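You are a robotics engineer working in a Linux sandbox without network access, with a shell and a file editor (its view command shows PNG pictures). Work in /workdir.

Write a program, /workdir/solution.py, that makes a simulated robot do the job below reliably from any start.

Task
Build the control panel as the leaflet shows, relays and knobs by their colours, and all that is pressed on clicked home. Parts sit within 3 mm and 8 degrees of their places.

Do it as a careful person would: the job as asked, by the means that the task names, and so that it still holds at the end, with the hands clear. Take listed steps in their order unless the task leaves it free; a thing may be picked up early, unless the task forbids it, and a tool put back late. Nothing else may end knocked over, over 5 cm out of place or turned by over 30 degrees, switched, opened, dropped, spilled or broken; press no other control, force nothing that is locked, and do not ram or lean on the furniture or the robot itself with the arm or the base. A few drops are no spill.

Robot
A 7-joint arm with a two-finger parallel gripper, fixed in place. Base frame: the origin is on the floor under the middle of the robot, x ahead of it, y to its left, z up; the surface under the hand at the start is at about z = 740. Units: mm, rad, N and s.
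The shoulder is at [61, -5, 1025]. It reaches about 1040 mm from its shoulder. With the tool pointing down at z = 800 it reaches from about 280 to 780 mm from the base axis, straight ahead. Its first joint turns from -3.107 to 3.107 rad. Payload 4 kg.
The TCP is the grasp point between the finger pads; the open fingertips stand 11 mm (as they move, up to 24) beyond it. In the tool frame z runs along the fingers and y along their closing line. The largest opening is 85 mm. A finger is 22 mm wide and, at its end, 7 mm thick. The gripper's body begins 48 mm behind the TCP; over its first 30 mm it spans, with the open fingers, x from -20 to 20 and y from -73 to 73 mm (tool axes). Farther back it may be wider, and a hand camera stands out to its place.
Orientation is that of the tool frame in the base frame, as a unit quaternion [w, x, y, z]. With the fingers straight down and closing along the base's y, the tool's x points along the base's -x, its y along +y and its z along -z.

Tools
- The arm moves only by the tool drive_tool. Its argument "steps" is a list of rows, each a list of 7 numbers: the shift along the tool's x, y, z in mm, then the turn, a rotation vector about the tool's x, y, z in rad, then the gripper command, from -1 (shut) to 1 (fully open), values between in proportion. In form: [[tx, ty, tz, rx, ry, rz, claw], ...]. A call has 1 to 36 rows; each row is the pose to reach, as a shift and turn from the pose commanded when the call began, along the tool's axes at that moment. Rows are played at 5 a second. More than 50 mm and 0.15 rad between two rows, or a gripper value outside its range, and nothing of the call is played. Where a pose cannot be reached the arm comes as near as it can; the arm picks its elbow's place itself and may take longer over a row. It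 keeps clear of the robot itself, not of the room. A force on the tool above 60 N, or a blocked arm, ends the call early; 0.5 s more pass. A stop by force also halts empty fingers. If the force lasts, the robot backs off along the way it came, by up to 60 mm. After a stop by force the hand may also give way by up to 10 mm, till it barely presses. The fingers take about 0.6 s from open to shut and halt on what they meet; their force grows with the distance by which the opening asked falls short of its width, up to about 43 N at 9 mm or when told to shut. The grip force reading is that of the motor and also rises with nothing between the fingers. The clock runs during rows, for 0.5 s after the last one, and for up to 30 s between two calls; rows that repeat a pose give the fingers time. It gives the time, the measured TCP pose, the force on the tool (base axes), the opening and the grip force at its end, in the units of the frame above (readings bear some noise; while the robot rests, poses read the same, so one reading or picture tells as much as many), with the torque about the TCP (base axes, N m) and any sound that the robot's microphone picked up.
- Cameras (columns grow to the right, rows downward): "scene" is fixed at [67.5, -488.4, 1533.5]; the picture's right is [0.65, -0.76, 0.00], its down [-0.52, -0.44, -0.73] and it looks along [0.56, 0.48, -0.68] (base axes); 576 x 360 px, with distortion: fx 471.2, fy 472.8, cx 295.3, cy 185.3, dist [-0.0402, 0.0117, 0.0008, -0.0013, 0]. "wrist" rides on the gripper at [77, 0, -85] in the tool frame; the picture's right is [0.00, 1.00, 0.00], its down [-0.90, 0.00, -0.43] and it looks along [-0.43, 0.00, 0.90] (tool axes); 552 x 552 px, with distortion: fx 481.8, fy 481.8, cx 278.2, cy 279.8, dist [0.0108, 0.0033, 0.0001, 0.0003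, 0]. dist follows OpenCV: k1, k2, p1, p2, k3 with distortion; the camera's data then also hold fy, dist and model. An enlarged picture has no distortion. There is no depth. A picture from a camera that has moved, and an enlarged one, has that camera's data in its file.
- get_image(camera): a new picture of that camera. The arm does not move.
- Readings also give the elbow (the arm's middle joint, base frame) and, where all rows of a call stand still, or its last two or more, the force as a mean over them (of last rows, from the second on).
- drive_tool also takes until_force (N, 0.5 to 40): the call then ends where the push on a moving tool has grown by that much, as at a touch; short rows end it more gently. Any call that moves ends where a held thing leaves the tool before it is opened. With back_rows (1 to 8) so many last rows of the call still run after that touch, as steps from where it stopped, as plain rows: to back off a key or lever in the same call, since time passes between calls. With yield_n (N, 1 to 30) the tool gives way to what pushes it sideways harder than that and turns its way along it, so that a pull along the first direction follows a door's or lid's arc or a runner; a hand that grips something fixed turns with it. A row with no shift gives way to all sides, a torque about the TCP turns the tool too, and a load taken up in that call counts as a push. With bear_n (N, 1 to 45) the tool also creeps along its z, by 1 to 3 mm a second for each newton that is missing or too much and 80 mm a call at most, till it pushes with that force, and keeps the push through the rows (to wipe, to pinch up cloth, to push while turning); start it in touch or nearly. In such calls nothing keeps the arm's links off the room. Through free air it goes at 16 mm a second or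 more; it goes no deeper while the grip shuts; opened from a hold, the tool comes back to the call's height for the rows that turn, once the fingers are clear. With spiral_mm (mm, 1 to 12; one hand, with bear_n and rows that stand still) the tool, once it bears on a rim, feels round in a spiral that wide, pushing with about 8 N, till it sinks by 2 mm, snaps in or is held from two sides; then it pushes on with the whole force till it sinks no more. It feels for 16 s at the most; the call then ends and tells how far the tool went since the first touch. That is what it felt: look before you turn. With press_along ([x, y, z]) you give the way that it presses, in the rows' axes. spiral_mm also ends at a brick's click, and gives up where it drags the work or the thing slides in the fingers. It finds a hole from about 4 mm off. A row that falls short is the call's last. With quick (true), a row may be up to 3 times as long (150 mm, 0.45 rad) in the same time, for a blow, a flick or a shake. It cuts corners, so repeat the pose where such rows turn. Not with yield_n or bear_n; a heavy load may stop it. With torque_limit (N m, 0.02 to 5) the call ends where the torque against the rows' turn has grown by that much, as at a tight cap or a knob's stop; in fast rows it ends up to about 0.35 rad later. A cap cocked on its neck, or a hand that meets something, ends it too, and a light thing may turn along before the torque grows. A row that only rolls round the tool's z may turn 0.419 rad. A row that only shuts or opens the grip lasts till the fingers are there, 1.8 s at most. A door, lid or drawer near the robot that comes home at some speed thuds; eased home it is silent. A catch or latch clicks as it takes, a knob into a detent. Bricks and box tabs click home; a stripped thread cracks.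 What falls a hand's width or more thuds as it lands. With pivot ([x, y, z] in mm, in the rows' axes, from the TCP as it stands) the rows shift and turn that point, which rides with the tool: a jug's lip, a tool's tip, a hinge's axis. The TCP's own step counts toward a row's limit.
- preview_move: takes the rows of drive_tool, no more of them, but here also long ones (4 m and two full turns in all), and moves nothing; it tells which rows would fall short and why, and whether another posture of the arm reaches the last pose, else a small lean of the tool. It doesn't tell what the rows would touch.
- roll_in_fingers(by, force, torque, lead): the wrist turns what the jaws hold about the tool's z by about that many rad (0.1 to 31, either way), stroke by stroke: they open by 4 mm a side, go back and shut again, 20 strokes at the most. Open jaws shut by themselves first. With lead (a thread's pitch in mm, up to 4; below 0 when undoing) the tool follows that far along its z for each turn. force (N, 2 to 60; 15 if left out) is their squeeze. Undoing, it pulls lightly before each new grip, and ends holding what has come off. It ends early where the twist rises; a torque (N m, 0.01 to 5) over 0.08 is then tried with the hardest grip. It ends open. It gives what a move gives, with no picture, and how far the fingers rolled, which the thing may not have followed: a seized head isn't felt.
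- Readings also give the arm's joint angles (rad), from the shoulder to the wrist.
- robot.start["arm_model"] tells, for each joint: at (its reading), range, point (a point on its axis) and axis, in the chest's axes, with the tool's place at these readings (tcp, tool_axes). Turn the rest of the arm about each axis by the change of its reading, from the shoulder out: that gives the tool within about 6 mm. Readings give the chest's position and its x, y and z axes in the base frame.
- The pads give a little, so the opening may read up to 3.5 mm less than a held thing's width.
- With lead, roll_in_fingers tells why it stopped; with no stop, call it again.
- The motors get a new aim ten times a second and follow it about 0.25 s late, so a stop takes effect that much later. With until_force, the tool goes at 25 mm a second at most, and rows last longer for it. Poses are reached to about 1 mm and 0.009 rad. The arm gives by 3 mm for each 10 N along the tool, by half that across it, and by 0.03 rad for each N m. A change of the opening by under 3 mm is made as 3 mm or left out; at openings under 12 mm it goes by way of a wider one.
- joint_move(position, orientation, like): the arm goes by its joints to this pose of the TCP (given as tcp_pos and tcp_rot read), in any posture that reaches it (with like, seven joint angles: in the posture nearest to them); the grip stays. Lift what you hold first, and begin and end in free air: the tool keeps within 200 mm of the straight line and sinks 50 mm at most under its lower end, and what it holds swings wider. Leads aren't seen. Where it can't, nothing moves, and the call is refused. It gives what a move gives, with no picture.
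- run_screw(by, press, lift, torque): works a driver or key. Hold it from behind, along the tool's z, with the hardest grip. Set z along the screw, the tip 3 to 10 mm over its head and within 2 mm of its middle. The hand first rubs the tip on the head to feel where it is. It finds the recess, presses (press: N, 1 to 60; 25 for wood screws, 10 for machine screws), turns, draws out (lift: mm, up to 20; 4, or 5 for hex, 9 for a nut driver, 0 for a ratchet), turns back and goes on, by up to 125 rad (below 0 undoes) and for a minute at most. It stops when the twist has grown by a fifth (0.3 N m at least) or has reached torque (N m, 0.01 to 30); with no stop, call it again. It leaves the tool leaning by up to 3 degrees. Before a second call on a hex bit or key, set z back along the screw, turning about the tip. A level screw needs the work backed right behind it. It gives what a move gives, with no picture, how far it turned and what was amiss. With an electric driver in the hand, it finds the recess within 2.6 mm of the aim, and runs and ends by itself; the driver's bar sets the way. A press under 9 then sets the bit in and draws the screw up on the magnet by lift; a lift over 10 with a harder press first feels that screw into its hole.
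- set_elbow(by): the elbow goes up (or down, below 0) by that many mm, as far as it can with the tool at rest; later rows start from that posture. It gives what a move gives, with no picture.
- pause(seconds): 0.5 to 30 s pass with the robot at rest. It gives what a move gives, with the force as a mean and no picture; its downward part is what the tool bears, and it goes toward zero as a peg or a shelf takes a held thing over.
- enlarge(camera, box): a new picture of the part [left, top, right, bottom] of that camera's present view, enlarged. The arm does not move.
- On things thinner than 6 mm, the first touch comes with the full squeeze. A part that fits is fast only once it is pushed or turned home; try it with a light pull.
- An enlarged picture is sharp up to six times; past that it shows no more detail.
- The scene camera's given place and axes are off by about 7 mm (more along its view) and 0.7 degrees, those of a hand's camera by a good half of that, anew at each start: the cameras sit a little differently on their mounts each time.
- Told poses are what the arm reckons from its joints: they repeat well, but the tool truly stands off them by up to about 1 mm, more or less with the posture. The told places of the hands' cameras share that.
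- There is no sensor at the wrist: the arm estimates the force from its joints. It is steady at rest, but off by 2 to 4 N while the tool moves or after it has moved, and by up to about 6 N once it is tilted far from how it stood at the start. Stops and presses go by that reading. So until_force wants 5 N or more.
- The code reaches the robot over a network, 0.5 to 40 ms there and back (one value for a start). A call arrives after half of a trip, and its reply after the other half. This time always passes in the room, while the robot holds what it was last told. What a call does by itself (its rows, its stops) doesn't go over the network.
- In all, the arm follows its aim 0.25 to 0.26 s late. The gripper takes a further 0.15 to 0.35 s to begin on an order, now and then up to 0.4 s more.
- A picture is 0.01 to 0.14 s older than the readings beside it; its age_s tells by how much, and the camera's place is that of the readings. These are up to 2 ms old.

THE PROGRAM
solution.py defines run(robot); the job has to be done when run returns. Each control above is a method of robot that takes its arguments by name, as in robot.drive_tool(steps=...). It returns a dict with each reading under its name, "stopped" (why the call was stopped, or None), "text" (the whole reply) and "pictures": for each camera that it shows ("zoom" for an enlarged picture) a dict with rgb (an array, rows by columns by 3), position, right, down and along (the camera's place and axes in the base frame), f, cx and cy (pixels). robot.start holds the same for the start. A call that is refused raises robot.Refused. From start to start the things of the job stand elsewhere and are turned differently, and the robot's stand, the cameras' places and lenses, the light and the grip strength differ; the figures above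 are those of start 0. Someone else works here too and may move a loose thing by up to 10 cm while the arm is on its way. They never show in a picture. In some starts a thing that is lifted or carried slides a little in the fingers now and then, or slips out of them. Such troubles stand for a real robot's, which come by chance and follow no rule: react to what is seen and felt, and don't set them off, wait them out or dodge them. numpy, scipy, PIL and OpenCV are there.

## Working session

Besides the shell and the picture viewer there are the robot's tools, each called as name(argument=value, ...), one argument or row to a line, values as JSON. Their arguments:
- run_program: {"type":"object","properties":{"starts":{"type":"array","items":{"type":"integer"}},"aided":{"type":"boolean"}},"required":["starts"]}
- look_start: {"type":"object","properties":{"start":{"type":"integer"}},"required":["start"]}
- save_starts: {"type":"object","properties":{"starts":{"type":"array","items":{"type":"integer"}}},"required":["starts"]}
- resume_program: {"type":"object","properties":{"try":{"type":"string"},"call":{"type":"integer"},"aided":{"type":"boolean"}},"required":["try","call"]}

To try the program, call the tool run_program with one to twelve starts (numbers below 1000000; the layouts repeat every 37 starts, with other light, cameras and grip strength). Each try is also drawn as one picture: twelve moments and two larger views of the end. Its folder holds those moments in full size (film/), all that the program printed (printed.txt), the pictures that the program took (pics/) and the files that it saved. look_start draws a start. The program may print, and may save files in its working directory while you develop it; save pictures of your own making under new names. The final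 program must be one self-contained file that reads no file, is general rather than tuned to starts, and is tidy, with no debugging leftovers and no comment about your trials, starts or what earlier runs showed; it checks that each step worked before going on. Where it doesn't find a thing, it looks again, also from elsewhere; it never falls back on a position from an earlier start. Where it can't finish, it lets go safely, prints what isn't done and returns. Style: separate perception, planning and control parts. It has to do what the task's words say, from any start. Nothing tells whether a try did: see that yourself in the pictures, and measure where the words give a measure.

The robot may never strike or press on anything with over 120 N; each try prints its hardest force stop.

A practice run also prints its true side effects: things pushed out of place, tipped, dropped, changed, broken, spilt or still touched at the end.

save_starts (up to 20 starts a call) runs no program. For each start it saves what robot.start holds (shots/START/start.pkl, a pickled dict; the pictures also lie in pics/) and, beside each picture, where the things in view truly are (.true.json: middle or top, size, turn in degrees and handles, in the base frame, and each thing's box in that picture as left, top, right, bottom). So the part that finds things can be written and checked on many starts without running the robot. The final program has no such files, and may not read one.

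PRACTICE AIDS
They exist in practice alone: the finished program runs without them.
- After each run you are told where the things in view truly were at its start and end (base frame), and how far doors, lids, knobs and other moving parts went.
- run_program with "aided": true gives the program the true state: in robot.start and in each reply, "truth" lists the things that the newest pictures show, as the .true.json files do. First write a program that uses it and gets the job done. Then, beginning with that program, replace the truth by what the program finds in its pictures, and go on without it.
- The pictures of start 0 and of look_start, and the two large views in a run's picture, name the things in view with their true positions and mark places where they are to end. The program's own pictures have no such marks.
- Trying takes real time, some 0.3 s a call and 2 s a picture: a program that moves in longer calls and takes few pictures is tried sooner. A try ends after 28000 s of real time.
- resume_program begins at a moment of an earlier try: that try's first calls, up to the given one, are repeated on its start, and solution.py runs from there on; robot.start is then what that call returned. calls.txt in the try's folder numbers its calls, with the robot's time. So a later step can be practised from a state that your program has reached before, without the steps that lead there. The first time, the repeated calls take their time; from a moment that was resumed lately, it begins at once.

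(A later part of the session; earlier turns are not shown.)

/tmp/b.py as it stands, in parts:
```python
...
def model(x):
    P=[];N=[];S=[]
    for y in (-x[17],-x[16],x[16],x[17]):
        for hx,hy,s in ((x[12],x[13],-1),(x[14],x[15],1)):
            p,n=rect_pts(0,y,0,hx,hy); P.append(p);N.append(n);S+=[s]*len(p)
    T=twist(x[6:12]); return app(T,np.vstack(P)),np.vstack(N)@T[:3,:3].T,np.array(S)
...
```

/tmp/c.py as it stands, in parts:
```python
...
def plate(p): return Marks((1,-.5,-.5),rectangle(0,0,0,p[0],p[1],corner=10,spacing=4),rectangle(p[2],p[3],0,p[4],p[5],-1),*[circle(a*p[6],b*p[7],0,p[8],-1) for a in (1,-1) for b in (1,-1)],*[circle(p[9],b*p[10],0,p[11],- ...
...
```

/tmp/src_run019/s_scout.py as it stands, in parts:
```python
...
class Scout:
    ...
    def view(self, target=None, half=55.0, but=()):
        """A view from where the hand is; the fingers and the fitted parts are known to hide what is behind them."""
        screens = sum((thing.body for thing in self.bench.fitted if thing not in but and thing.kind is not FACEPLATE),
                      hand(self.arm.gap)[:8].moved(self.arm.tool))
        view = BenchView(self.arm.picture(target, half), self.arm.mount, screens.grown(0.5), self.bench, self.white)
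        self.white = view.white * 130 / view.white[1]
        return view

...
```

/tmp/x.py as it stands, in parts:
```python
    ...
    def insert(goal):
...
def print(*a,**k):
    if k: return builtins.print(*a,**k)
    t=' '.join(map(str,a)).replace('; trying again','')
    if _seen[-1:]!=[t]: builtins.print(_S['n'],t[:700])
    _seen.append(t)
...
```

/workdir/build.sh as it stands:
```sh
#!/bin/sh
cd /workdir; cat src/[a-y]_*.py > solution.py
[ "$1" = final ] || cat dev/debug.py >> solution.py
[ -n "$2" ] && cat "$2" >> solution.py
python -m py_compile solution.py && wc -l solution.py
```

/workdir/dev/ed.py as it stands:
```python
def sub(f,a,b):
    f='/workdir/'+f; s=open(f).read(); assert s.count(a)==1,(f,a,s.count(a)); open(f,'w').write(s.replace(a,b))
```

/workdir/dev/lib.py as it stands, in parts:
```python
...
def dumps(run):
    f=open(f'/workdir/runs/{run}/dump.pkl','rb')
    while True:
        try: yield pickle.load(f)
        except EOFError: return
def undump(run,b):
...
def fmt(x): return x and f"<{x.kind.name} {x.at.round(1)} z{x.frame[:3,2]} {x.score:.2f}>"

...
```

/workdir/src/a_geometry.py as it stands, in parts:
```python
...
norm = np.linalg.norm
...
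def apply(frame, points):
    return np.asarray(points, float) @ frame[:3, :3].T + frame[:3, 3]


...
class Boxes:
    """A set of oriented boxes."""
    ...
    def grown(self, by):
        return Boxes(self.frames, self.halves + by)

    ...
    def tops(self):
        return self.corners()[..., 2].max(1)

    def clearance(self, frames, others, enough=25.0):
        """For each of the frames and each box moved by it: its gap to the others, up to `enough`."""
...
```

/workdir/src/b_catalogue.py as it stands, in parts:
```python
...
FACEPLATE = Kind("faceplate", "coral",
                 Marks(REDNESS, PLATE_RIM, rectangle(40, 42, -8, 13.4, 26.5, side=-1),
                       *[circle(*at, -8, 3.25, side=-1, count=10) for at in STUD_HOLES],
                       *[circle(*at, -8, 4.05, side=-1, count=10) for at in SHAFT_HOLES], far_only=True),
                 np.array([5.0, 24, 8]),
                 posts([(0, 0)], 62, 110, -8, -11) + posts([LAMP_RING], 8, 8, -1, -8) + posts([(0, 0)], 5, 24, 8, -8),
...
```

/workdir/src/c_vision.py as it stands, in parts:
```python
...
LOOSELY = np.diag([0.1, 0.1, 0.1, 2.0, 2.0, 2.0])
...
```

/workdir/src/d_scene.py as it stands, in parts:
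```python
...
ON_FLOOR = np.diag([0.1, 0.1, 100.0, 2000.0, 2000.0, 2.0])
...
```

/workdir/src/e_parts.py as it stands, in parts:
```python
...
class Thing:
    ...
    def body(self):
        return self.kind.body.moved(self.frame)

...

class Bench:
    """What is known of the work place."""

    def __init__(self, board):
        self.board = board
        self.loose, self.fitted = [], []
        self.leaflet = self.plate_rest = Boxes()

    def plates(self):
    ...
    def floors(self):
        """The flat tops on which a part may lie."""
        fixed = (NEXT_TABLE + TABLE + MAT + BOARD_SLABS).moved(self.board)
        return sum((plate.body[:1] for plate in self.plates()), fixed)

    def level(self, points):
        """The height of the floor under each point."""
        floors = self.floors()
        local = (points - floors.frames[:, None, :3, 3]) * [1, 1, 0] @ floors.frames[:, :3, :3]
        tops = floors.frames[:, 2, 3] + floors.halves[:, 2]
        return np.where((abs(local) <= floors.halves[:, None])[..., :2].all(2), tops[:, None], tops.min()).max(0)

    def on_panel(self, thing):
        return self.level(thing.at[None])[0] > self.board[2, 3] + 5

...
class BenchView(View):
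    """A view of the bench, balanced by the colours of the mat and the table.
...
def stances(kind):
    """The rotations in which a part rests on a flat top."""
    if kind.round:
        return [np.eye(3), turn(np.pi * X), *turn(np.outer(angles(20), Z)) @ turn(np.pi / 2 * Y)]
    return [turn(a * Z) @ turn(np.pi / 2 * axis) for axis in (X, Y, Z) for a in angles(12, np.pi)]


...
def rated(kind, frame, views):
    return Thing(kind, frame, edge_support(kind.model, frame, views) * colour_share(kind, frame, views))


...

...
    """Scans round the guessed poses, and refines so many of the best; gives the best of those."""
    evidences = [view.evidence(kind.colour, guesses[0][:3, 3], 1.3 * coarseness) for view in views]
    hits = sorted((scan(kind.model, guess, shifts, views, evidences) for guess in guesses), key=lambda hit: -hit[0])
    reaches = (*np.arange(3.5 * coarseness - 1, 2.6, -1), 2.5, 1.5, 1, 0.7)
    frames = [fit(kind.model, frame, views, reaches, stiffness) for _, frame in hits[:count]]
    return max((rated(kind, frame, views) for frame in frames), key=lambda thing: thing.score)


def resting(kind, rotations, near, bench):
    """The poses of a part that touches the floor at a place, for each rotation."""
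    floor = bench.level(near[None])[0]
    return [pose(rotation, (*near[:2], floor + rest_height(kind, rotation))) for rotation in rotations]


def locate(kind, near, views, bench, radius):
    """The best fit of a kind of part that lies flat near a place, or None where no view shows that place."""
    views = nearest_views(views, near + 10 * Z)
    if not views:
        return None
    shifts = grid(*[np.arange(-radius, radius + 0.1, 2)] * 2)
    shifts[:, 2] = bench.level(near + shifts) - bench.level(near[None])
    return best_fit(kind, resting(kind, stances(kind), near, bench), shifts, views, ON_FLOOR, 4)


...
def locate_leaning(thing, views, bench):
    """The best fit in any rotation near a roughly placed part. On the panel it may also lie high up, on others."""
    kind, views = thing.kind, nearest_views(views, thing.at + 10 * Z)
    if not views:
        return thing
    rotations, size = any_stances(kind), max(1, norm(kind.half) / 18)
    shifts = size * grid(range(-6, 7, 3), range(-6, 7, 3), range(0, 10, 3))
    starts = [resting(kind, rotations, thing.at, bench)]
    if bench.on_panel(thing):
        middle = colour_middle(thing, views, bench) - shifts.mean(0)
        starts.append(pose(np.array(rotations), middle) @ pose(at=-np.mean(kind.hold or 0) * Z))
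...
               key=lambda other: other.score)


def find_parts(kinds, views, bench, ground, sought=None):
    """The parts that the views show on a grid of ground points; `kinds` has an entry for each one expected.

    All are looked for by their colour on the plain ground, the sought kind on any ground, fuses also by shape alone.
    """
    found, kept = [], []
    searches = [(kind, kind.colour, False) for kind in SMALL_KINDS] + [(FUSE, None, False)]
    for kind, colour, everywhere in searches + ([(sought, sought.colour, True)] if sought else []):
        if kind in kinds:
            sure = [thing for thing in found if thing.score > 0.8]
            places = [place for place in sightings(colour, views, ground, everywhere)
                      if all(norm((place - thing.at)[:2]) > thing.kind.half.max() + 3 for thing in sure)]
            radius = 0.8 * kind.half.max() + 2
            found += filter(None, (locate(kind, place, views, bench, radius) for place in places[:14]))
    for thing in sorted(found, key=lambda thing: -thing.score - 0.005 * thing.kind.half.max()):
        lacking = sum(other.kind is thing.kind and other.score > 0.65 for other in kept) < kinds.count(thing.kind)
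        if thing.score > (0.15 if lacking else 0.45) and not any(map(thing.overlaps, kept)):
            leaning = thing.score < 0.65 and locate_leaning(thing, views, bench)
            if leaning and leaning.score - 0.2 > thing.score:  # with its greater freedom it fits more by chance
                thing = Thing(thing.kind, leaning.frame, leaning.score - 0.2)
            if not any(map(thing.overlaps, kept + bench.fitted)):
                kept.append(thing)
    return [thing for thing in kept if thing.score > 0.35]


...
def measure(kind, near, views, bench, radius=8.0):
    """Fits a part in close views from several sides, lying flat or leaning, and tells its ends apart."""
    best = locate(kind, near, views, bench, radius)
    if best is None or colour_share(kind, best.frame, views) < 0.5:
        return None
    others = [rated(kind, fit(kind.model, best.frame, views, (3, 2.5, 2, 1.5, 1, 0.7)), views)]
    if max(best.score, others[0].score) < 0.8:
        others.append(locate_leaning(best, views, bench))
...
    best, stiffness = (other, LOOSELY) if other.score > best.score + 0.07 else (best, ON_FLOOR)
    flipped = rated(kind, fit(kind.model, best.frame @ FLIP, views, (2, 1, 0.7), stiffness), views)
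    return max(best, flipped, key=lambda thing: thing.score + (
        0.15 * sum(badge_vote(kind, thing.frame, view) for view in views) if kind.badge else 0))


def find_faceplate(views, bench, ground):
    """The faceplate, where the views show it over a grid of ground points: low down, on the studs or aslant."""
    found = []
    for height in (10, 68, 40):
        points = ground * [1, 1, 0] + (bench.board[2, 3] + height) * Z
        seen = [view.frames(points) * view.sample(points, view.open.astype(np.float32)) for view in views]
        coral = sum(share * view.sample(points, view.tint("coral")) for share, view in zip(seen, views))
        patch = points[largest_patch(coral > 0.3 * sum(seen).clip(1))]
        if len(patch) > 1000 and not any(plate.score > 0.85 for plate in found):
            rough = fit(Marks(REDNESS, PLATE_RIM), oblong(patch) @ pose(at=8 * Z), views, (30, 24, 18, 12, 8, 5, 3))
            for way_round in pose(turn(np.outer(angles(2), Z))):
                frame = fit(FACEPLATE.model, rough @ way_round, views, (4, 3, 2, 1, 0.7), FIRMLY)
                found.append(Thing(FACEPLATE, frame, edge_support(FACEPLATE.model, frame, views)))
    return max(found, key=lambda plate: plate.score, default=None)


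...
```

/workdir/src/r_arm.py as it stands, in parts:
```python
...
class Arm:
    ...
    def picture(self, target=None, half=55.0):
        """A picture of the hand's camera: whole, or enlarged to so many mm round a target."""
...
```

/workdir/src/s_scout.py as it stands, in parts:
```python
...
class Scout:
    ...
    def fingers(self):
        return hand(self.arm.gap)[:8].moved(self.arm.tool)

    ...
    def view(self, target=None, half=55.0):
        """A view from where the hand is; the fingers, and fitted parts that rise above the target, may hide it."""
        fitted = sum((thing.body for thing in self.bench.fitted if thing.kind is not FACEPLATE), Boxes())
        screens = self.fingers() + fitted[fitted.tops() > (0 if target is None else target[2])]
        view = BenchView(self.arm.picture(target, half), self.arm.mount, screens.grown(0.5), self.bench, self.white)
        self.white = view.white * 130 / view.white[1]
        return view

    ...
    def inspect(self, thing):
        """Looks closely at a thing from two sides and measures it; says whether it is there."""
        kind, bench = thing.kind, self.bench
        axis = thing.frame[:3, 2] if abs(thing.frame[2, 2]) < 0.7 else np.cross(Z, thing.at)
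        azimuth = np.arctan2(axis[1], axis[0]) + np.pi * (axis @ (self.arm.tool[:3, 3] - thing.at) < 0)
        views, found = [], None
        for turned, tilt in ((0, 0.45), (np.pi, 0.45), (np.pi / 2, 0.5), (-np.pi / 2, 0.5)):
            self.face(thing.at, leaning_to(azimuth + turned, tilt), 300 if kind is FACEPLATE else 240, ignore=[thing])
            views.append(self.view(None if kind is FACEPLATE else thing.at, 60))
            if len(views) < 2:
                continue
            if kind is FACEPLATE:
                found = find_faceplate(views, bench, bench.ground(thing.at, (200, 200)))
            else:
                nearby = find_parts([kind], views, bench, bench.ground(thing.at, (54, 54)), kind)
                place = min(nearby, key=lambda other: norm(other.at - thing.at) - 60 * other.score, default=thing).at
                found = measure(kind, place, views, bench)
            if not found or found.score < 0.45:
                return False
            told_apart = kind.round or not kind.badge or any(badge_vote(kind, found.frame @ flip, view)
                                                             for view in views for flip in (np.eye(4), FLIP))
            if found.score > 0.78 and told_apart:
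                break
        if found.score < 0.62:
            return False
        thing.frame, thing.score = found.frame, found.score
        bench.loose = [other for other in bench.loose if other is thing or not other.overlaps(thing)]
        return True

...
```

View /tmp/m1.png

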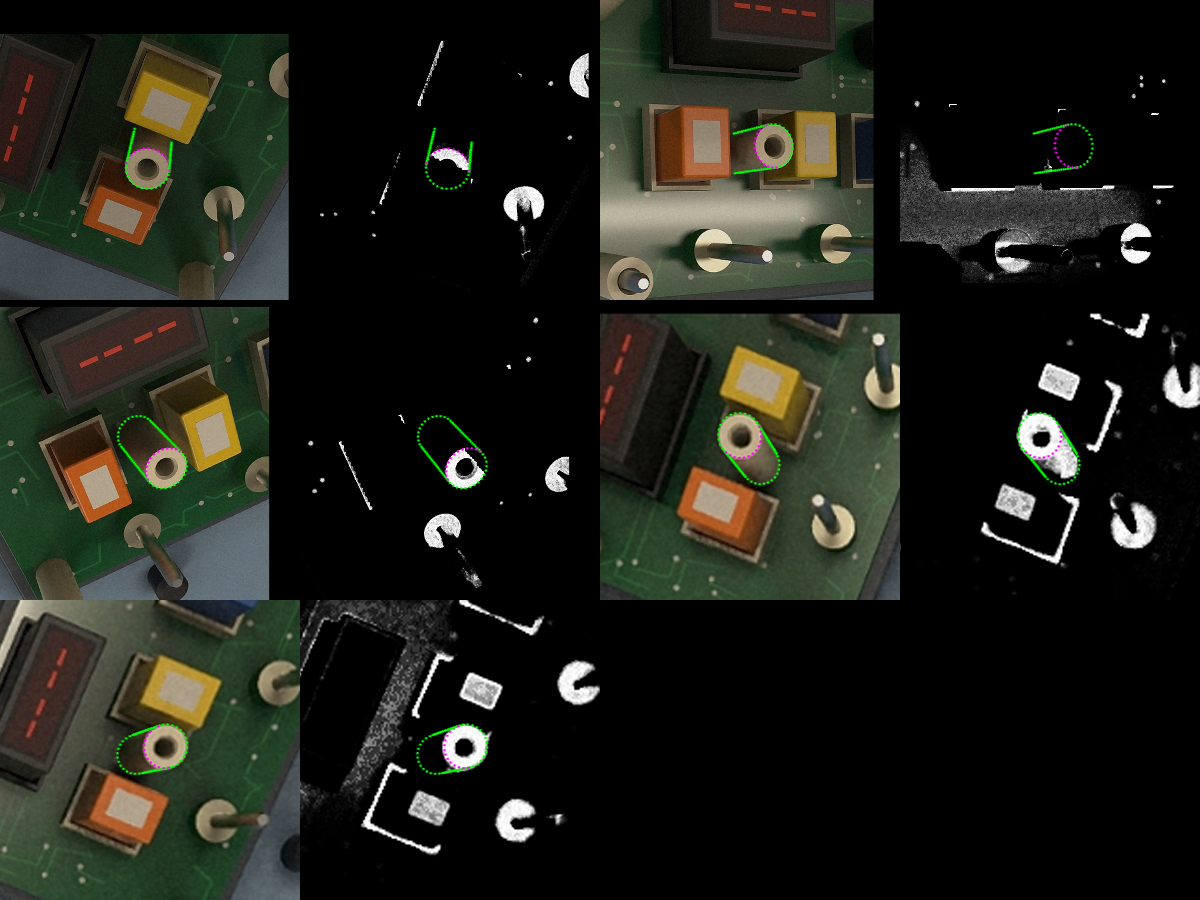

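```bash
cd /workdir && python - <<'EOF'
import sys; sys.path.insert(0,'dev')
from ed import sub
sub('src/s_scout.py','''        """A view from where the hand is; the fingers, and fitted parts that rise above the target, may hide it."""
        fitted = sum((thing.body for thing in self.bench.fitted if thing.kind is not FACEPLATE), Boxes())
        screens = self.fingers() + fitted[fitted.tops() > (0 if target is None else target[2])]
        view = BenchView(self.arm.picture(target, half), self.arm.mount, screens.grown(0.5), self.bench, self.white)
''','''        """A view from where the hand is; the fingers and the fitted parts are known to hide what is behind them."""
        arm, bench = self.arm, self.bench
        view = BenchView(arm.picture(target, half), arm.mount, self.fingers().grown(0.5), bench, self.white)
        view.screens += sum((thing.body for thing in bench.fitted if thing.kind is not FACEPLATE), Boxes()).grown(0.5)
''')
sub('src/s_scout.py','''            if not found or found.score < 0.45:
''','''            if not found or found.score < 0.45 or (kind is not FACEPLATE and any(map(found.overlaps, bench.fitted))):
''')
sub('src/e_parts.py','''            radius = 0.8 * kind.half.max() + 2
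            found += filter(None, (locate(kind, place, views, bench, radius) for place in places[:14]))
''','''            radius, most = 0.8 * kind.half.max() + 2, 30 if everywhere else 14
            found += filter(None, (locate(kind, place, views, bench, radius) for place in places[:most]))
''')
sub('src/e_parts.py','''def best_fit(kind, guesses, shifts, views, stiffness, count, coarseness=1.0):
    """Scans round the guessed poses, and refines so many of the best; gives the best of those."""''','''def best_fits(kind, guesses, shifts, views, stiffness, count, coarseness=1.0):
    """Scans round the guessed poses, and refines and rates so many of the best."""''')
sub('src/e_parts.py','''    return max((rated(kind, frame, views) for frame in frames), key=lambda thing: thing.score)
''','''    return [rated(kind, frame, views) for frame in frames]
''')
sub('src/e_parts.py','''    return best_fit(kind, resting(kind, stances(kind), near, bench), shifts, views, ON_FLOOR, 4)
''','''    return likeliest(best_fits(kind, resting(kind, stances(kind), near, bench), shifts, views, ON_FLOOR, 4))
''')
sub('src/e_parts.py','''    return max((best_fit(kind, guesses, shifts, views, LOOSELY, 8, size) for guesses in starts),
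               key=lambda other: other.score)
''','''    fits = [other for guesses in starts for other in best_fits(kind, guesses, shifts, views, LOOSELY, 8, size)]
    return likeliest([thing] + [other for other in fits if not bench.sunken(other)])
''')
sub('src/e_parts.py',"other = max(others, key=lambda thing: thing.score)","other = likeliest(others)")
sub('src/e_parts.py',"return max(found, key=lambda plate: plate.score, default=None)","return likeliest(found)")
sub('src/e_parts.py','''class Bench:''','''def likeliest(things):
    return max(things, key=lambda thing: thing.score, default=None)


class Bench:''')
sub('src/e_parts.py','''    def on_panel(self, thing):''','''    def sunken(self, thing):
        """Whether a part would reach deep into the floor, so that it cannot be where it seems to be."""
        vertices = apply(thing.frame, thing.kind.model.vertices)
        return np.sort(self.level(vertices) - vertices[:, 2])[-3] > 4 and self.is_in_floor(thing)

    def on_panel(self, thing):''')
sub('src/e_parts.py','''        vertices = apply(thing.frame, thing.kind.model.vertices)
        return np.sort(self.level(vertices) - vertices[:, 2])[-3] > 4 and self.is_in_floor(thing)
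''','''        return thing.kind.body.clearance(thing.frame[None], self.floors()).min() < -5
''')
EOF
cat > /tmp/t.py <<'EOF'
import sys; sys.path.insert(0,'dev'); exec(open('dev/lib.py').read())
init=BenchView.__init__
BenchView.__init__=lambda s,pic,mount,screens,bench,white: init(s,pic,mount,screens[:8],bench,white)
import re
log={}
run=sys.argv[1]
for l in open(f'runs/{run}/log.txt'):
    m=re.search(r'measure#(\d+).*-> (.*) [\d.]+s',l)
    if m: log[int(m.group(1))]=m.group(2)
for n,name,b in dumps(run):
    if name=='find_parts' and n+1 in log:
        a,k=undump(run,b); mid=a[3].mean((0,1))
        if a[2].level(mid[None])[0]<a[2].board[2,3]+5: continue
        r=find_parts(*a); p=min(r,key=lambda o:norm((o.at-mid)[:2])-60*o.score,default=None)
        m=p and measure(a[0][0],p.at,a[1],a[2]); print(n,fmt(m),'| was',log[n+1][-6:],[round(float(x.score),2) for x in r])
EOF
(python /tmp/t.py 032_start24 > /tmp/a.txt; python /tmp/t.py 032_start1 >> /tmp/a.txt) & (python /tmp/t.py 031_start21 > /tmp/b.txt; python /tmp/t.py 032_start21 >> /tmp/b.txt); wait; cat /tmp/a.txt /tmp/b.txt
```

```text
20 None | was None []
46 <yellow relay [529.1  52.5 784.1] z[-0.35 -0.82  0.46] 0.92> | was  0.92> [0.72]
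68 <blue relay [405.1  94.1 759. ] z[ 0.35 -0.94 -0.  ] 0.86> | was  0.88> [0.69]
90 None | was  0.21> []
94 <white relay [571.4  98.8 777. ] z[ 0.02 -1.    0.  ] 0.58> | was  0.57> [0.56]
96 None | was  0.31> []
151 <fuse carrier [560.4  16.5 781.5] z[-0.  0.  1.] 0.90> | was  0.90> [0.9]
180 <spacer pillar [552.6 118.9 807.6] z[0.74 0.   0.68] 0.99> | was  0.99> [0.44, 0.79]
211 <spacer pillar [492.3 107.2 789.9] z[-0.23  0.36 -0.91] 0.64> | was  0.65> [0.45, 0.44]
213 <spacer pillar [525.5  99.9 784.9] z[ 0.  0. -1.] 0.95> | was None [0.95]
25 None | was None []
29 <orange relay [449.3 -61.6 784.6] z[-0.45 -0.88 -0.15] 0.91> | was  0.91> [0.72]
99 None | was None []
103 <fuse carrier [590.1  76.1 773.7] z[-0.03  0.25 -0.97] 0.53> | was  0.52> [0.43]
105 <fuse carrier [590.1  76.1 773.7] z[-0.03  0.25 -0.97] 0.53> | was  0.52> [0.43]
107 None | was  0.26> []
153 None | was None []
174 <spacer pillar [501.6   8.2 785.1] z[0. 0. 1.] 0.94> | was  0.94> [0.94]
186 <spacer pillar [531.3   7.1 785.1] z[-0.  0.  1.] 0.96> | was  0.96> [0.97, 0.96]
205 <spacer pillar [569.7 -47.7 757.7] z[-0.39 -0.92 -0.  ] 0.95> | was  0.95> [0.95]
232 <retaining cap [518.1 -40.7 812.7] z[0. 0. 1.] 0.96> | was  0.96> [0.96]
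244 None | was None []
288 <white knob [437.7 -67.7 814.2] z[ 0. -0.  1.] 0.90> | was  0.90> [0.9]
307 <purple knob [460.5   9.5 816.1] z[ 0.99  0.13 -0.  ] 0.78> | was  0.71> [0.71]
309 <purple knob [460.4   9.5 816.4] z[ 0.99  0.13 -0.  ] 0.83> | was  0.76> [0.76]
311 <purple knob [460.5   9.7 816.9] z[ 0.99  0.13 -0.  ] 0.84> | was  0.84> [0.84]
46 <yellow relay [480.7 -73.7 781.6] z[0. 0. 1.] 0.86> | was  0.86> [0.86]
53 <yellow relay [528.1  28.9 784.4] z[-0.01 -0.01  1.  ] 0.84> | was  0.85> [0.63]
87 <white relay [545.9  45.3 777.1] z[ 0.03 -1.    0.  ] 0.36> | was  0.37> [0.49]
113 None | was  0.35> []
154 <fuse carrier [561.3 -91.3 776.4] z[0.94 0.34 0.  ] 0.84> | was  0.84> [0.85]
186 <timer module [505.8  12.2 812.4] z[-0.35  0.    0.94] 0.91> | was  0.33> [0.71]
21 <orange relay [537.1 154.5 764.2] z[-0.02 -0.86 -0.51] 0.88> | was  0.89> [0.67]
23 <orange relay [537.1 154.6 764.1] z[-0.01 -0.86 -0.51] 0.89> | was  0.89> [0.67]
25 <orange relay [537.  154.6 764.2] z[-0.02 -0.86 -0.51] 0.89> | was  0.89> [0.55]
76 <blue relay [550.7   6.  780.7] z[-0.61 -0.69  0.38] 0.90> | was  0.91> [0.71]
103 <white relay [504.5 -83.7 777.2] z[ 0.41 -0.91  0.  ] 0.87> | was  0.87> [0.87]
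142 <fuse carrier [552.9 -22.4 785.8] z[0.43 0.   0.9 ] 0.89> | was  0.91> [0.69]
164 <timer module [574.2  48.5 780.2] z[-1. -0. -0.] 0.44> | was  0.44> [0.37]
209 <spacer pillar [560.2 -90.8 773.6] z[ 0.65  0.76 -0.  ] 0.95> | was  0.95> [0.73]
258 <retaining cap [480.3  90.9 812.7] z[0. 0. 1.] 0.94> | was  0.94> [0.94]
270 <retaining cap [494.7 -17.9 812.7] z[-0.  0.  1.] 0.97> | was  0.97> [0.97]
292 <retaining cap [529.7   1.9 825.5] z[-0.  0. -1.] 1.00> | was  1.00> [0.8]
310 <retaining cap [572.2  30.5 813.2] z[ 0.02 -1.   -0.  ] 0.49> | was  0.49> [0.48, 0.41]
312 None | was  0.33> []
319 <retaining cap [568.5  62.3 813.2] z[-1.    0.08 -0.  ] 0.42> | was  0.42> [0.37]
336 <retaining cap [533.   79.5 812.7] z[-0.  0.  1.] 0.96> | was  0.96> [0.96]
355 None | was None [0.4]
370 <purple knob [573.7 -13.2 814.2] z[0. 0. 1.] 0.89> | was  0.89> [0.89]
```

```bash
cd /workdir && ./build.sh && python dev/lint.py; wc -l src/*.py solution.py; ls runs | tail -5
```

```text
1842 solution.py
unused ['run']
undefined {'dataclass', 'cKDTree', 'trouble', 'np', 'ConvexHull', 'cv2', 'Rotation', 'itertools', 're', 'least_squares', 'refusal'}
   249 src/a_geometry.py
   124 src/b_catalogue.py
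   169 src/c_vision.py
    78 src/d_scene.py
   316 src/e_parts.py
    77 src/m_kinematics.py
   277 src/n_planner.py
    97 src/r_arm.py
   177 src/s_scout.py
   199 src/t_builder.py
  1842 solution.py
  3605 total
032_start10
032_start21
032_start24
032_start26
032_start7
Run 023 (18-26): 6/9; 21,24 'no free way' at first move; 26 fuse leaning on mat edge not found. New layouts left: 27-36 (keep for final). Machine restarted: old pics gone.
dev/x_drop.py = drop test override (needs SEED,PLATE,OTHER), dev/x_look.py = perception-only; run aided. dev/slips.py, dev/ins.py stats
Run 027 (drop test 21,26,24): drops ON the chassis often unrecoverable (cannot be gripped / not found), faceplate dropped on studs not found. Working on that.
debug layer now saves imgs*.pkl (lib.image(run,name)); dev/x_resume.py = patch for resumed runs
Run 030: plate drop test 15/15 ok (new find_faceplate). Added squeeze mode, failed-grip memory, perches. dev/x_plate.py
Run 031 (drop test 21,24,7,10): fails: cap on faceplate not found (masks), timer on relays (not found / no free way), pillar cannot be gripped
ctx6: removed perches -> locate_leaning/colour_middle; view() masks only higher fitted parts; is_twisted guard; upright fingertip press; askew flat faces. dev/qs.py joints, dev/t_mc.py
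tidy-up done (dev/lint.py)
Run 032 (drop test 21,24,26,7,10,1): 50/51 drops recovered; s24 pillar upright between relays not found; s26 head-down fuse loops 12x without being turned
```

```bash
cd /workdir && cat src/a_geometry.py src/b_catalogue.py
```

```text
"""Builds the control panel that the leaflet shows.

The file has five parts: geometry, the catalogue of the kit, perception, planning and control.
Lengths are in mm, angles in rad and forces in N. A pose is a 4 x 4 matrix.
"""
import itertools
import re
from dataclasses import dataclass

import cv2
import numpy as np
from scipy.optimize import least_squares
from scipy.spatial import ConvexHull, cKDTree
from scipy.spatial.transform import Rotation

# ======================================================================================
# Geometry
# ======================================================================================

X, Y, Z = np.eye(3)
CORNERS = np.array(list(itertools.product((-1.0, 1.0), repeat=3)))
FLIP = np.diag([1.0, -1.0, -1.0, 1.0])
inv = np.linalg.inv
norm = np.linalg.norm


class Trouble(Exception):
    """A step did not go as it should."""


class Missing(Exception):
    """A part is nowhere to be seen."""


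def unit(v):
    return v / norm(v, axis=-1, keepdims=True)


def turn(vector):
    """The rotation matrix of a rotation vector."""
    return Rotation.from_rotvec(vector).as_matrix()


def turn_of(matrix):
    """The rotation vector of a rotation matrix or of a pose."""
    return Rotation.from_matrix(matrix[..., :3, :3]).as_rotvec()


def swing(a, b):
    """The shortest rotation that takes the direction a to the direction b."""
    axis = np.cross(a + 1e-9 * np.array([1, 2, 3]), b)
    return turn(unit(axis) * np.arctan2(norm(axis), a @ b))


def pose(rotation=np.eye(3), at=(0, 0, 0)):
    rotation, at = np.asarray(rotation), np.asarray(at, float)
    result = np.zeros(np.broadcast_shapes(rotation.shape[:-2], at.shape[:-1]) + (4, 4))
    result[..., :3, :3], result[..., :3, 3], result[..., 3, 3] = rotation, at, 1
    return result


def twist(six):
    """The pose of a shift followed by a rotation vector."""
    return pose(turn(six[3:]), six[:3])


def shifted(frame, by):
    return pose(at=by) @ frame


def apply(frame, points):
    return np.asarray(points, float) @ frame[:3, :3].T + frame[:3, 3]


def between(start, end, shift=45.0, angle=0.135):
    """Evenly spaced poses on the straight way from one pose to another, without the first."""
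    way, rotation = end[:3, 3] - start[:3, 3], turn_of(end @ inv(start))
    count = int(max(norm(way) / shift, norm(rotation) / angle)) + 1
    shares = np.arange(1, count + 1)[:, None] / count
    return pose(turn(shares * rotation) @ start[:3, :3], start[:3, 3] + shares * way)


def heading(angle):
    return np.stack([np.cos(angle), np.sin(angle), np.zeros_like(angle)], -1)


def leaning_to(azimuth, tilt):
    """The direction that leans from upright toward an azimuth."""
    return np.sin(tilt) * heading(np.asarray(azimuth, float)) + np.cos(tilt) * Z


def angles(count, span=2 * np.pi):
    return np.arange(count) * span / count


def grid(xs, ys, zs=(0.0,)):
    return np.stack(np.meshgrid(xs, ys, zs, indexing="ij"), -1).reshape(-1, 3).astype(float)


class Boxes:
    """A set of oriented boxes."""

    def __init__(self, frames=(), halves=()):
        self.frames = np.array(frames, float).reshape(-1, 4, 4)
        self.halves = np.array(halves, float).reshape(-1, 3)

    @classmethod
    def spanning(cls, *spans):
        """Upright boxes, each given as (x0, x1, y0, y1, z0, z1)."""
        spans = np.array(spans, float).reshape(-1, 3, 2)
        return cls(pose(at=spans.mean(2)), abs(spans[..., 1] - spans[..., 0]) / 2)

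    def __add__(self, other):
        return Boxes(np.concatenate([self.frames, other.frames]), np.concatenate([self.halves, other.halves]))

    def __getitem__(self, which):
        return Boxes(self.frames[which], self.halves[which])

    def moved(self, frame):
        return Boxes(frame @ self.frames, self.halves)

    def grown(self, by):
        return Boxes(self.frames, self.halves + by)

    def corners(self):
        return (CORNERS * self.halves[:, None]) @ self.frames[:, :3, :3].swapaxes(1, 2) + self.frames[:, None, :3, 3]

    def tops(self):
        return self.corners()[..., 2].max(1)

    def clearance(self, frames, others, enough=25.0):
        """For each of the frames and each box moved by it: its gap to the others, up to `enough`."""
        mine = frames[:, None] @ self.frames
        gaps = np.full(mine.shape[:2], float(enough))
        radii = norm(self.halves, axis=1)
        for frame, half in zip(others.frames, others.halves):
            middles = (mine[..., :3, 3] - frame[:3, 3]) @ frame[:3, :3]
            near = np.nonzero(norm(np.maximum(abs(middles) - half, 0), axis=-1) - radii < gaps)
            if len(near[0]):
                axes = mine[near][:, :3, :3].swapaxes(1, 2) @ frame[:3, :3]
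                gaps[near] = np.minimum(gaps[near], separation(middles[near], axes, self.halves[near[1]], half))
        return gaps

    def hide(self, points, eye):
        """Which of the points the boxes hide from the eye."""
        hidden = np.zeros(len(points), bool)
        for frame, half in zip(self.frames, self.halves[..., None]):
            start = frame[:3, :3].T @ (eye - frame[:3, 3])[:, None]
            along = frame[:3, :3].T @ (points - eye).T + 1e-9
            a, b = (half - start) / along, (-half - start) / along
            hidden |= np.minimum(a, b).max(0).clip(0) < np.maximum(a, b).min(0).clip(None, 1)
        return hidden


def separation(middles, axes, halves, half):
    """The gap between oriented boxes and an upright box at the origin, by separating axes."""
    own = np.broadcast_to(np.eye(3), axes.shape)
    crossed = np.cross(axes[:, :, None], own[:, None]).reshape(-1, 9, 3)
    tests = unit(np.concatenate([own, axes, crossed], 1) + 1e-9)
    reach = (abs(tests @ axes.swapaxes(1, 2)) * halves[:, None]).sum(2) + abs(tests) @ half
    return (abs((tests * middles[:, None]).sum(2)) - reach).max(1)


class Solid:
    """A union of convex pieces, with sample points along its edges."""

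    mix = None

    def __init__(self, *pieces, spacing=1.6, symmetric=True):
        self.vertices, self.symmetric = np.vstack(pieces), symmetric
        self.faces, samples = [], []
        for vertices in pieces:
            hull = ConvexHull(vertices)
            self.faces.append(np.unique(hull.equations.round(5), axis=0))
            for face, k in np.ndindex(hull.neighbors.shape):
                other = hull.neighbors[face, k]
                first, second = hull.equations[[face, other], :3]
                if other > face and first @ second < 0.9995:
                    a, b = vertices[np.delete(hull.simplices[face], k)]
                    count = round(norm(b - a) / spacing + 0.05)
                    samples += [(a + (b - a) * (i + 0.5) / count, unit(b - a), first, second) for i in range(count)]
        self.points, self.tangents, self.first, self.second = np.array(samples).swapaxes(0, 1)
        self.outward = unit(self.first + self.second)
        self.sharp = (self.first * self.second).sum(1) < 0.95

    @classmethod
    def block(cls, half, bevel):
        vertices = np.vstack([CORNERS * (np.array(half) - bevel * (1 - axis)) for axis in np.eye(3)])
        return cls(vertices, spacing=2.0, symmetric=False)

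    @classmethod
    def turned(cls, *profiles):
        """A solid of revolution; each convex piece is a list of (radius, height)."""
        return cls(*[np.vstack([r * heading(angles(28)) + z * Z for r, z in profile]) for profile in profiles])

    def crossings(self, points, eye):
        """Whether the sight line through each point meets the solid before it, and anywhere."""
        before, anywhere = np.zeros((2, len(points)), bool)
        for faces in self.faces:
            slope = (eye - points) @ faces[:, :3].T + 1e-9
            at = -(points @ faces[:, :3].T + faces[:, 3]) / slope
            enter, leave = np.where(slope < 0, at, -np.inf).max(1), np.where(slope > 0, at, np.inf).min(1)
            anywhere |= enter < leave
            before |= (enter < leave) & (leave > 0)
        return before, anywhere

    def edges(self, eye):
        """The edge points that the eye sees: places, tangents, outward normals, and which are outline."""
        sight = eye - self.points
        first, second = (self.first * sight).sum(1) > 0, (self.second * sight).sum(1) > 0
        seen = np.flatnonzero((first != second) | (first & self.sharp))
        outline = (first != second)[seen]
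        if len(self.faces) > 1:
            hidden, backed = self.crossings(self.points[seen] + 0.1 * self.outward[seen], eye)
            seen, outline = seen[~hidden], (outline & ~backed)[~hidden]
        return self.points[seen], self.tangents[seen], self.outward[seen], outline


class Marks:
    """Edges of level faces that stand out in one mix of the colour channels."""

    symmetric = False

    def __init__(self, mix, *loops, far_only=False):
        self.mix, self.far_only = np.array(mix, np.float32), far_only
        self.points, self.outward = np.concatenate(loops, 1)
        self.tangents = np.cross(Z, self.outward)

    def edges(self, eye):
        facing = (self.outward * unit(eye - self.points)).sum(1)
        seen = facing < (0.03 if self.far_only else 1)
        return self.points[seen], self.tangents[seen], self.outward[seen], np.ones(seen.sum(), bool)


def circle(x, y, z, radius, side=1, count=24):
    """Points and normals of a level circle; `side` is -1 round a hole."""
    normals = heading(angles(count))
    return np.array([radius * normals + [x, y, z], side * normals])


def rectangle(x, y, z, half_x, half_y, side=1, corner=2.5, spacing=3.0):
    """Points and normals of a level rectangle without its corners; `side` is -1 round a hole."""
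    samples = []
    for normal, out, along, half in ((X, half_x, Y, half_y), (Y, half_y, X, half_x)):
        for sign, s in itertools.product((1, -1), np.linspace(corner - half, half - corner, int(2 * half / spacing))):
            samples.append((sign * out * normal + s * along + [x, y, z], side * sign * normal))
    return np.array(samples).swapaxes(0, 1)



# ======================================================================================
# Catalogue of the kit
# A part's frame lies in its middle, with its axes as they are once it is fitted.
# The board is fixed on the mat; its frame lies under its middle, with x toward the leaflet.
# ======================================================================================

# Each colour, with the table's grey as 1: matt, in glare, and the deepest shade that counts.
COLOURS = {
    "orange": ((1.45, 0.75, 0.25), (1.65, 1.15, 0.85), 0.4),
    "yellow": ((1.5, 1.25, 0.3), (1.7, 1.5, 0.95), 0.3),
    "blue": ((0.32, 0.58, 1.07), (0.83, 0.95, 1.32), 0.3),
    "white": ((1.5, 1.47, 1.44), (1.65, 1.68, 1.68), 0.7),
    "teal": ((0.27, 0.8, 0.83), (0.65, 1.0, 1.02), 0.3),
    "purple": ((0.62, 0.38, 0.88), (0.95, 0.75, 1.12), 0.3),
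    "red": ((1.1, 0.22, 0.2), (1.25, 0.5, 0.48), 0.3),
    "brown": ((0.7, 0.47, 0.32), (0.95, 0.79, 0.71), 0.3),
    "black": ((0.27, 0.28, 0.3), (0.62, 0.6, 0.6), 0.2),
    "cream": ((1.45, 1.38, 1.18), (1.6, 1.54, 1.38), 0.45),
    "coral": ((1.5, 0.68, 0.52), (1.65, 1.1, 1.0), 0.6),
    "wood": ((0.85, 0.66, 0.46), (1.0, 0.9, 0.8), 0.4),
    "mat": ((0.84, 0.99, 1.15), (0.92, 1.05, 1.2), 0.45),
    "table": ((1.0, 1.0, 1.0), (1.08, 1.08, 1.06), 0.65),
}


@dataclass(frozen=True, eq=False)
class Kind:
    name: str
    colour: str
    model: object
    half: np.ndarray            # half the extent of what the fingers take
    body: Boxes
    round: bool = True
    hold: tuple = None          # the heights between which the pads bear on it, if not all of it
    sunk: float = 0.0           # how deep it stands in its socket
    entry: float = 8.0          # how far above its seat it first meets the socket or stud
    tight: bool = False         # whether it has to be pushed all the way in
    drop: float = 0.0           # from how high it may be let go of, where it is too short for the fingers
    clicks: bool = True
    reversible: bool = False    # whether it fits either way up
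    badge: tuple = None         # what tells its ends apart: on which end (1 or -1), and its half size


def posts(places, half_x, half_y, top, foot=0):
    return Boxes.spanning(*[(x - half_x, x + half_x, y - half_y, y + half_y, foot, top) for x, y in places])


def block_kind(name, colour, half, **details):
    return Kind(name, colour, Solid.block(half, 0.8), np.array(half, float), Boxes(np.eye(4), half), False, **details)


def round_kind(name, colour, *profiles, **details):
    radius, height = abs(np.vstack(profiles)).max(0)
    body = Boxes(pose(turn(np.outer(angles(3, np.pi), Z))), [(0.97 * radius, 0.45 * radius, height)] * 3)
    return Kind(name, colour, Solid.turned(*profiles), np.array([radius, radius, height]), body, **details)


RELAYS = [block_kind(f"{colour} relay", colour, (12, 9, 13.5), sunk=7, entry=6, badge=(1, 7.2, 5.4))
          for colour in ("blue", "orange", "white", "yellow")]
KNOBS = [round_kind(f"{colour} knob", colour, [(11.7, -9), (11.6, 7.6), (10, 9)],
                    entry=11, badge=(-1, 3.3, 3.3), drop=2)
         for colour in ("purple", "teal", "white")]
FUSE = round_kind("fuse carrier", "brown", [(5.8, -13.5), (7, -12.3), (7, 0.6)], [(8.3, 0.4), (8.3, 12.5), (7.4, 13.4)],
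                  hold=(0.5, 12.5), sunk=12, entry=12)
TIMER = block_kind("timer module", "black", (12, 25, 18), sunk=12, tight=True, badge=(1, 1.5, 14))
PILLAR = round_kind("spacer pillar", "cream", [(7.5, -16.9), (7.5, 16.9)], sunk=10, entry=47,
                    clicks=False, reversible=True)
CAP = round_kind("retaining cap", "black", [(8, -7.5), (8, 5.5), (5.6, 7.5)], hold=(-7.5, 5.5), entry=10,
                 badge=(-1, 3.3, 3.3), drop=2)
LAMP = round_kind("lamp lens", "red", [(4.5, -10), (6, -8.5), (6, -2.3)], [(7.5, -2.5), (7.5, 6.6), (5.4, 9.7)],
                  hold=(-2.5, 6.6), sunk=7, entry=7)

# The faceplate's frame lies in the middle of its handle.
STUD_HOLES = [(x, y) for x in (48, -48) for y in (96, -96)]
SHAFT_HOLES = [(-42, y) for y in (55, 0, -55)]  # from left to right
LAMP_RING = (0, -96)
REDNESS = (1, -0.5, -0.5)
PLATE_RIM = rectangle(0, 0, -8, 62, 110, corner=10, spacing=4)
FACEPLATE = Kind("faceplate", "coral",
                 Marks(REDNESS, PLATE_RIM, rectangle(40, 42, -8, 13.4, 26.5, side=-1),
                       *[circle(*at, -8, 3.25, side=-1, count=10) for at in STUD_HOLES],
                       *[circle(*at, -8, 4.05, side=-1, count=10) for at in SHAFT_HOLES], far_only=True),
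                 np.array([5.0, 24, 8]),
                 posts([(0, 0)], 62, 110, -8, -11) + posts([LAMP_RING], 8, 8, -1, -8) + posts([(0, 0)], 5, 24, 8, -8),
                 round=False, entry=15, clicks=False)
PLATE_REST = posts([(0, 65), (0, -65)], 41, 5, -11, -21)  # the strips that it lies on at first
SMALL_KINDS = [*RELAYS, FUSE, TIMER, PILLAR, CAP, *KNOBS, LAMP]

PLATE_SEAT = pose(at=(-2, 0, 63))
STUDS, SHAFTS = (np.array(holes) + PLATE_SEAT[:2, 3] for holes in (STUD_HOLES, SHAFT_HOLES))
RELAY_SOCKETS = [(-6, y) for y in (66, 22, -22, -66)]  # from left to right
FUSE_HOLDERS = [(40, -28), (40, -64)]
TIMER_FRAME = (38, 42)
BOARD = Marks((0.6, 0.1, 0.3),
              rectangle(0.9, 0, 12.9, 62, 113, side=-1, corner=6, spacing=5),
              *[rectangle(*at, 26, 15.6, 12.6) for at in RELAY_SOCKETS],
              *[rectangle(*at, 26, 13.55, 10.55, side=-1) for at in RELAY_SOCKETS],
              *[circle(*at, 26.8, 8.1) for at in SHAFTS])
BOARD_SLABS = posts([(0, 0)], 63, 113, 14) + posts([(0, 0)], 57, 107, 18)
BOARD_FITTINGS = (posts(STUDS, 3, 3, 65) + posts(SHAFTS, 3, 3, 67) + posts(SHAFTS, 7.5, 7.5, 27)
                  + posts(RELAY_SOCKETS, 15.6, 12.6, 26) + posts(FUSE_HOLDERS, 9.5, 9.5, 30)
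                  + posts([TIMER_FRAME], 15.5, 28.5, 26))
MAT_HEIGHT = 750.0  # roughly; the pictures tell it exactly
MAT = Boxes.spanning((-195, 132, -398, 398, -10, 0))
TABLE = Boxes.spanning((-235, 400, -470, 470, -60, -10))
NEXT_TABLE = Boxes.spanning((-500, 400, -1200, -470, -60, -10))
KEEP_OUT = Boxes.spanning((350, 600, -1200, 1200, -10, 900), (-500, 400, -1200, -680, -10, 320))

# The leaflet's frame lies in the middle of the sheet, with x up the page and y to the left.
SHEET = Marks((0.3, 0.5, 0.2), rectangle(0, 0, 0, 150, 210, spacing=8), rectangle(-105, -126.2, 0, 34.5, 60.2, side=-1))
SHEET_BODY = Boxes.spanning((-152, 152, -212, 212, -30, 0))
SHEET_STANCE = pose(turn(-np.pi / 3 * Y), (240, 0, 125.5))  # how it leans behind the board, and about where
DRAWN_RELAYS = [(80, 73, 0), (76, 59, 0), (72, 44.5, 0), (67.5, 30, 0)]
DRAWN_KNOBS = [(-10, -127.5, 0), (-14.5, -146, 0), (-19, -164, 0)]


def steps(relays, knobs):
    """The leaflet's steps in their order: each part's kind, and its seat in the board's frame."""
    rows = [(relays, RELAY_SOCKETS, 34), ([FUSE] * 2, FUSE_HOLDERS, 31.5), ([TIMER], [TIMER_FRAME], 36),
            ([PILLAR] * 4, STUDS, 35), ([FACEPLATE], [PLATE_SEAT[:2, 3]], PLATE_SEAT[2, 3]), ([CAP] * 4, STUDS, 62.7),
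            (knobs, SHAFTS, 64), ([LAMP], [LAMP_RING + PLATE_SEAT[:2, 3]], 65)]
    return [(kind, pose(at=(*at, height))) for kinds, places, height in rows for kind, at in zip(kinds, places)]
```

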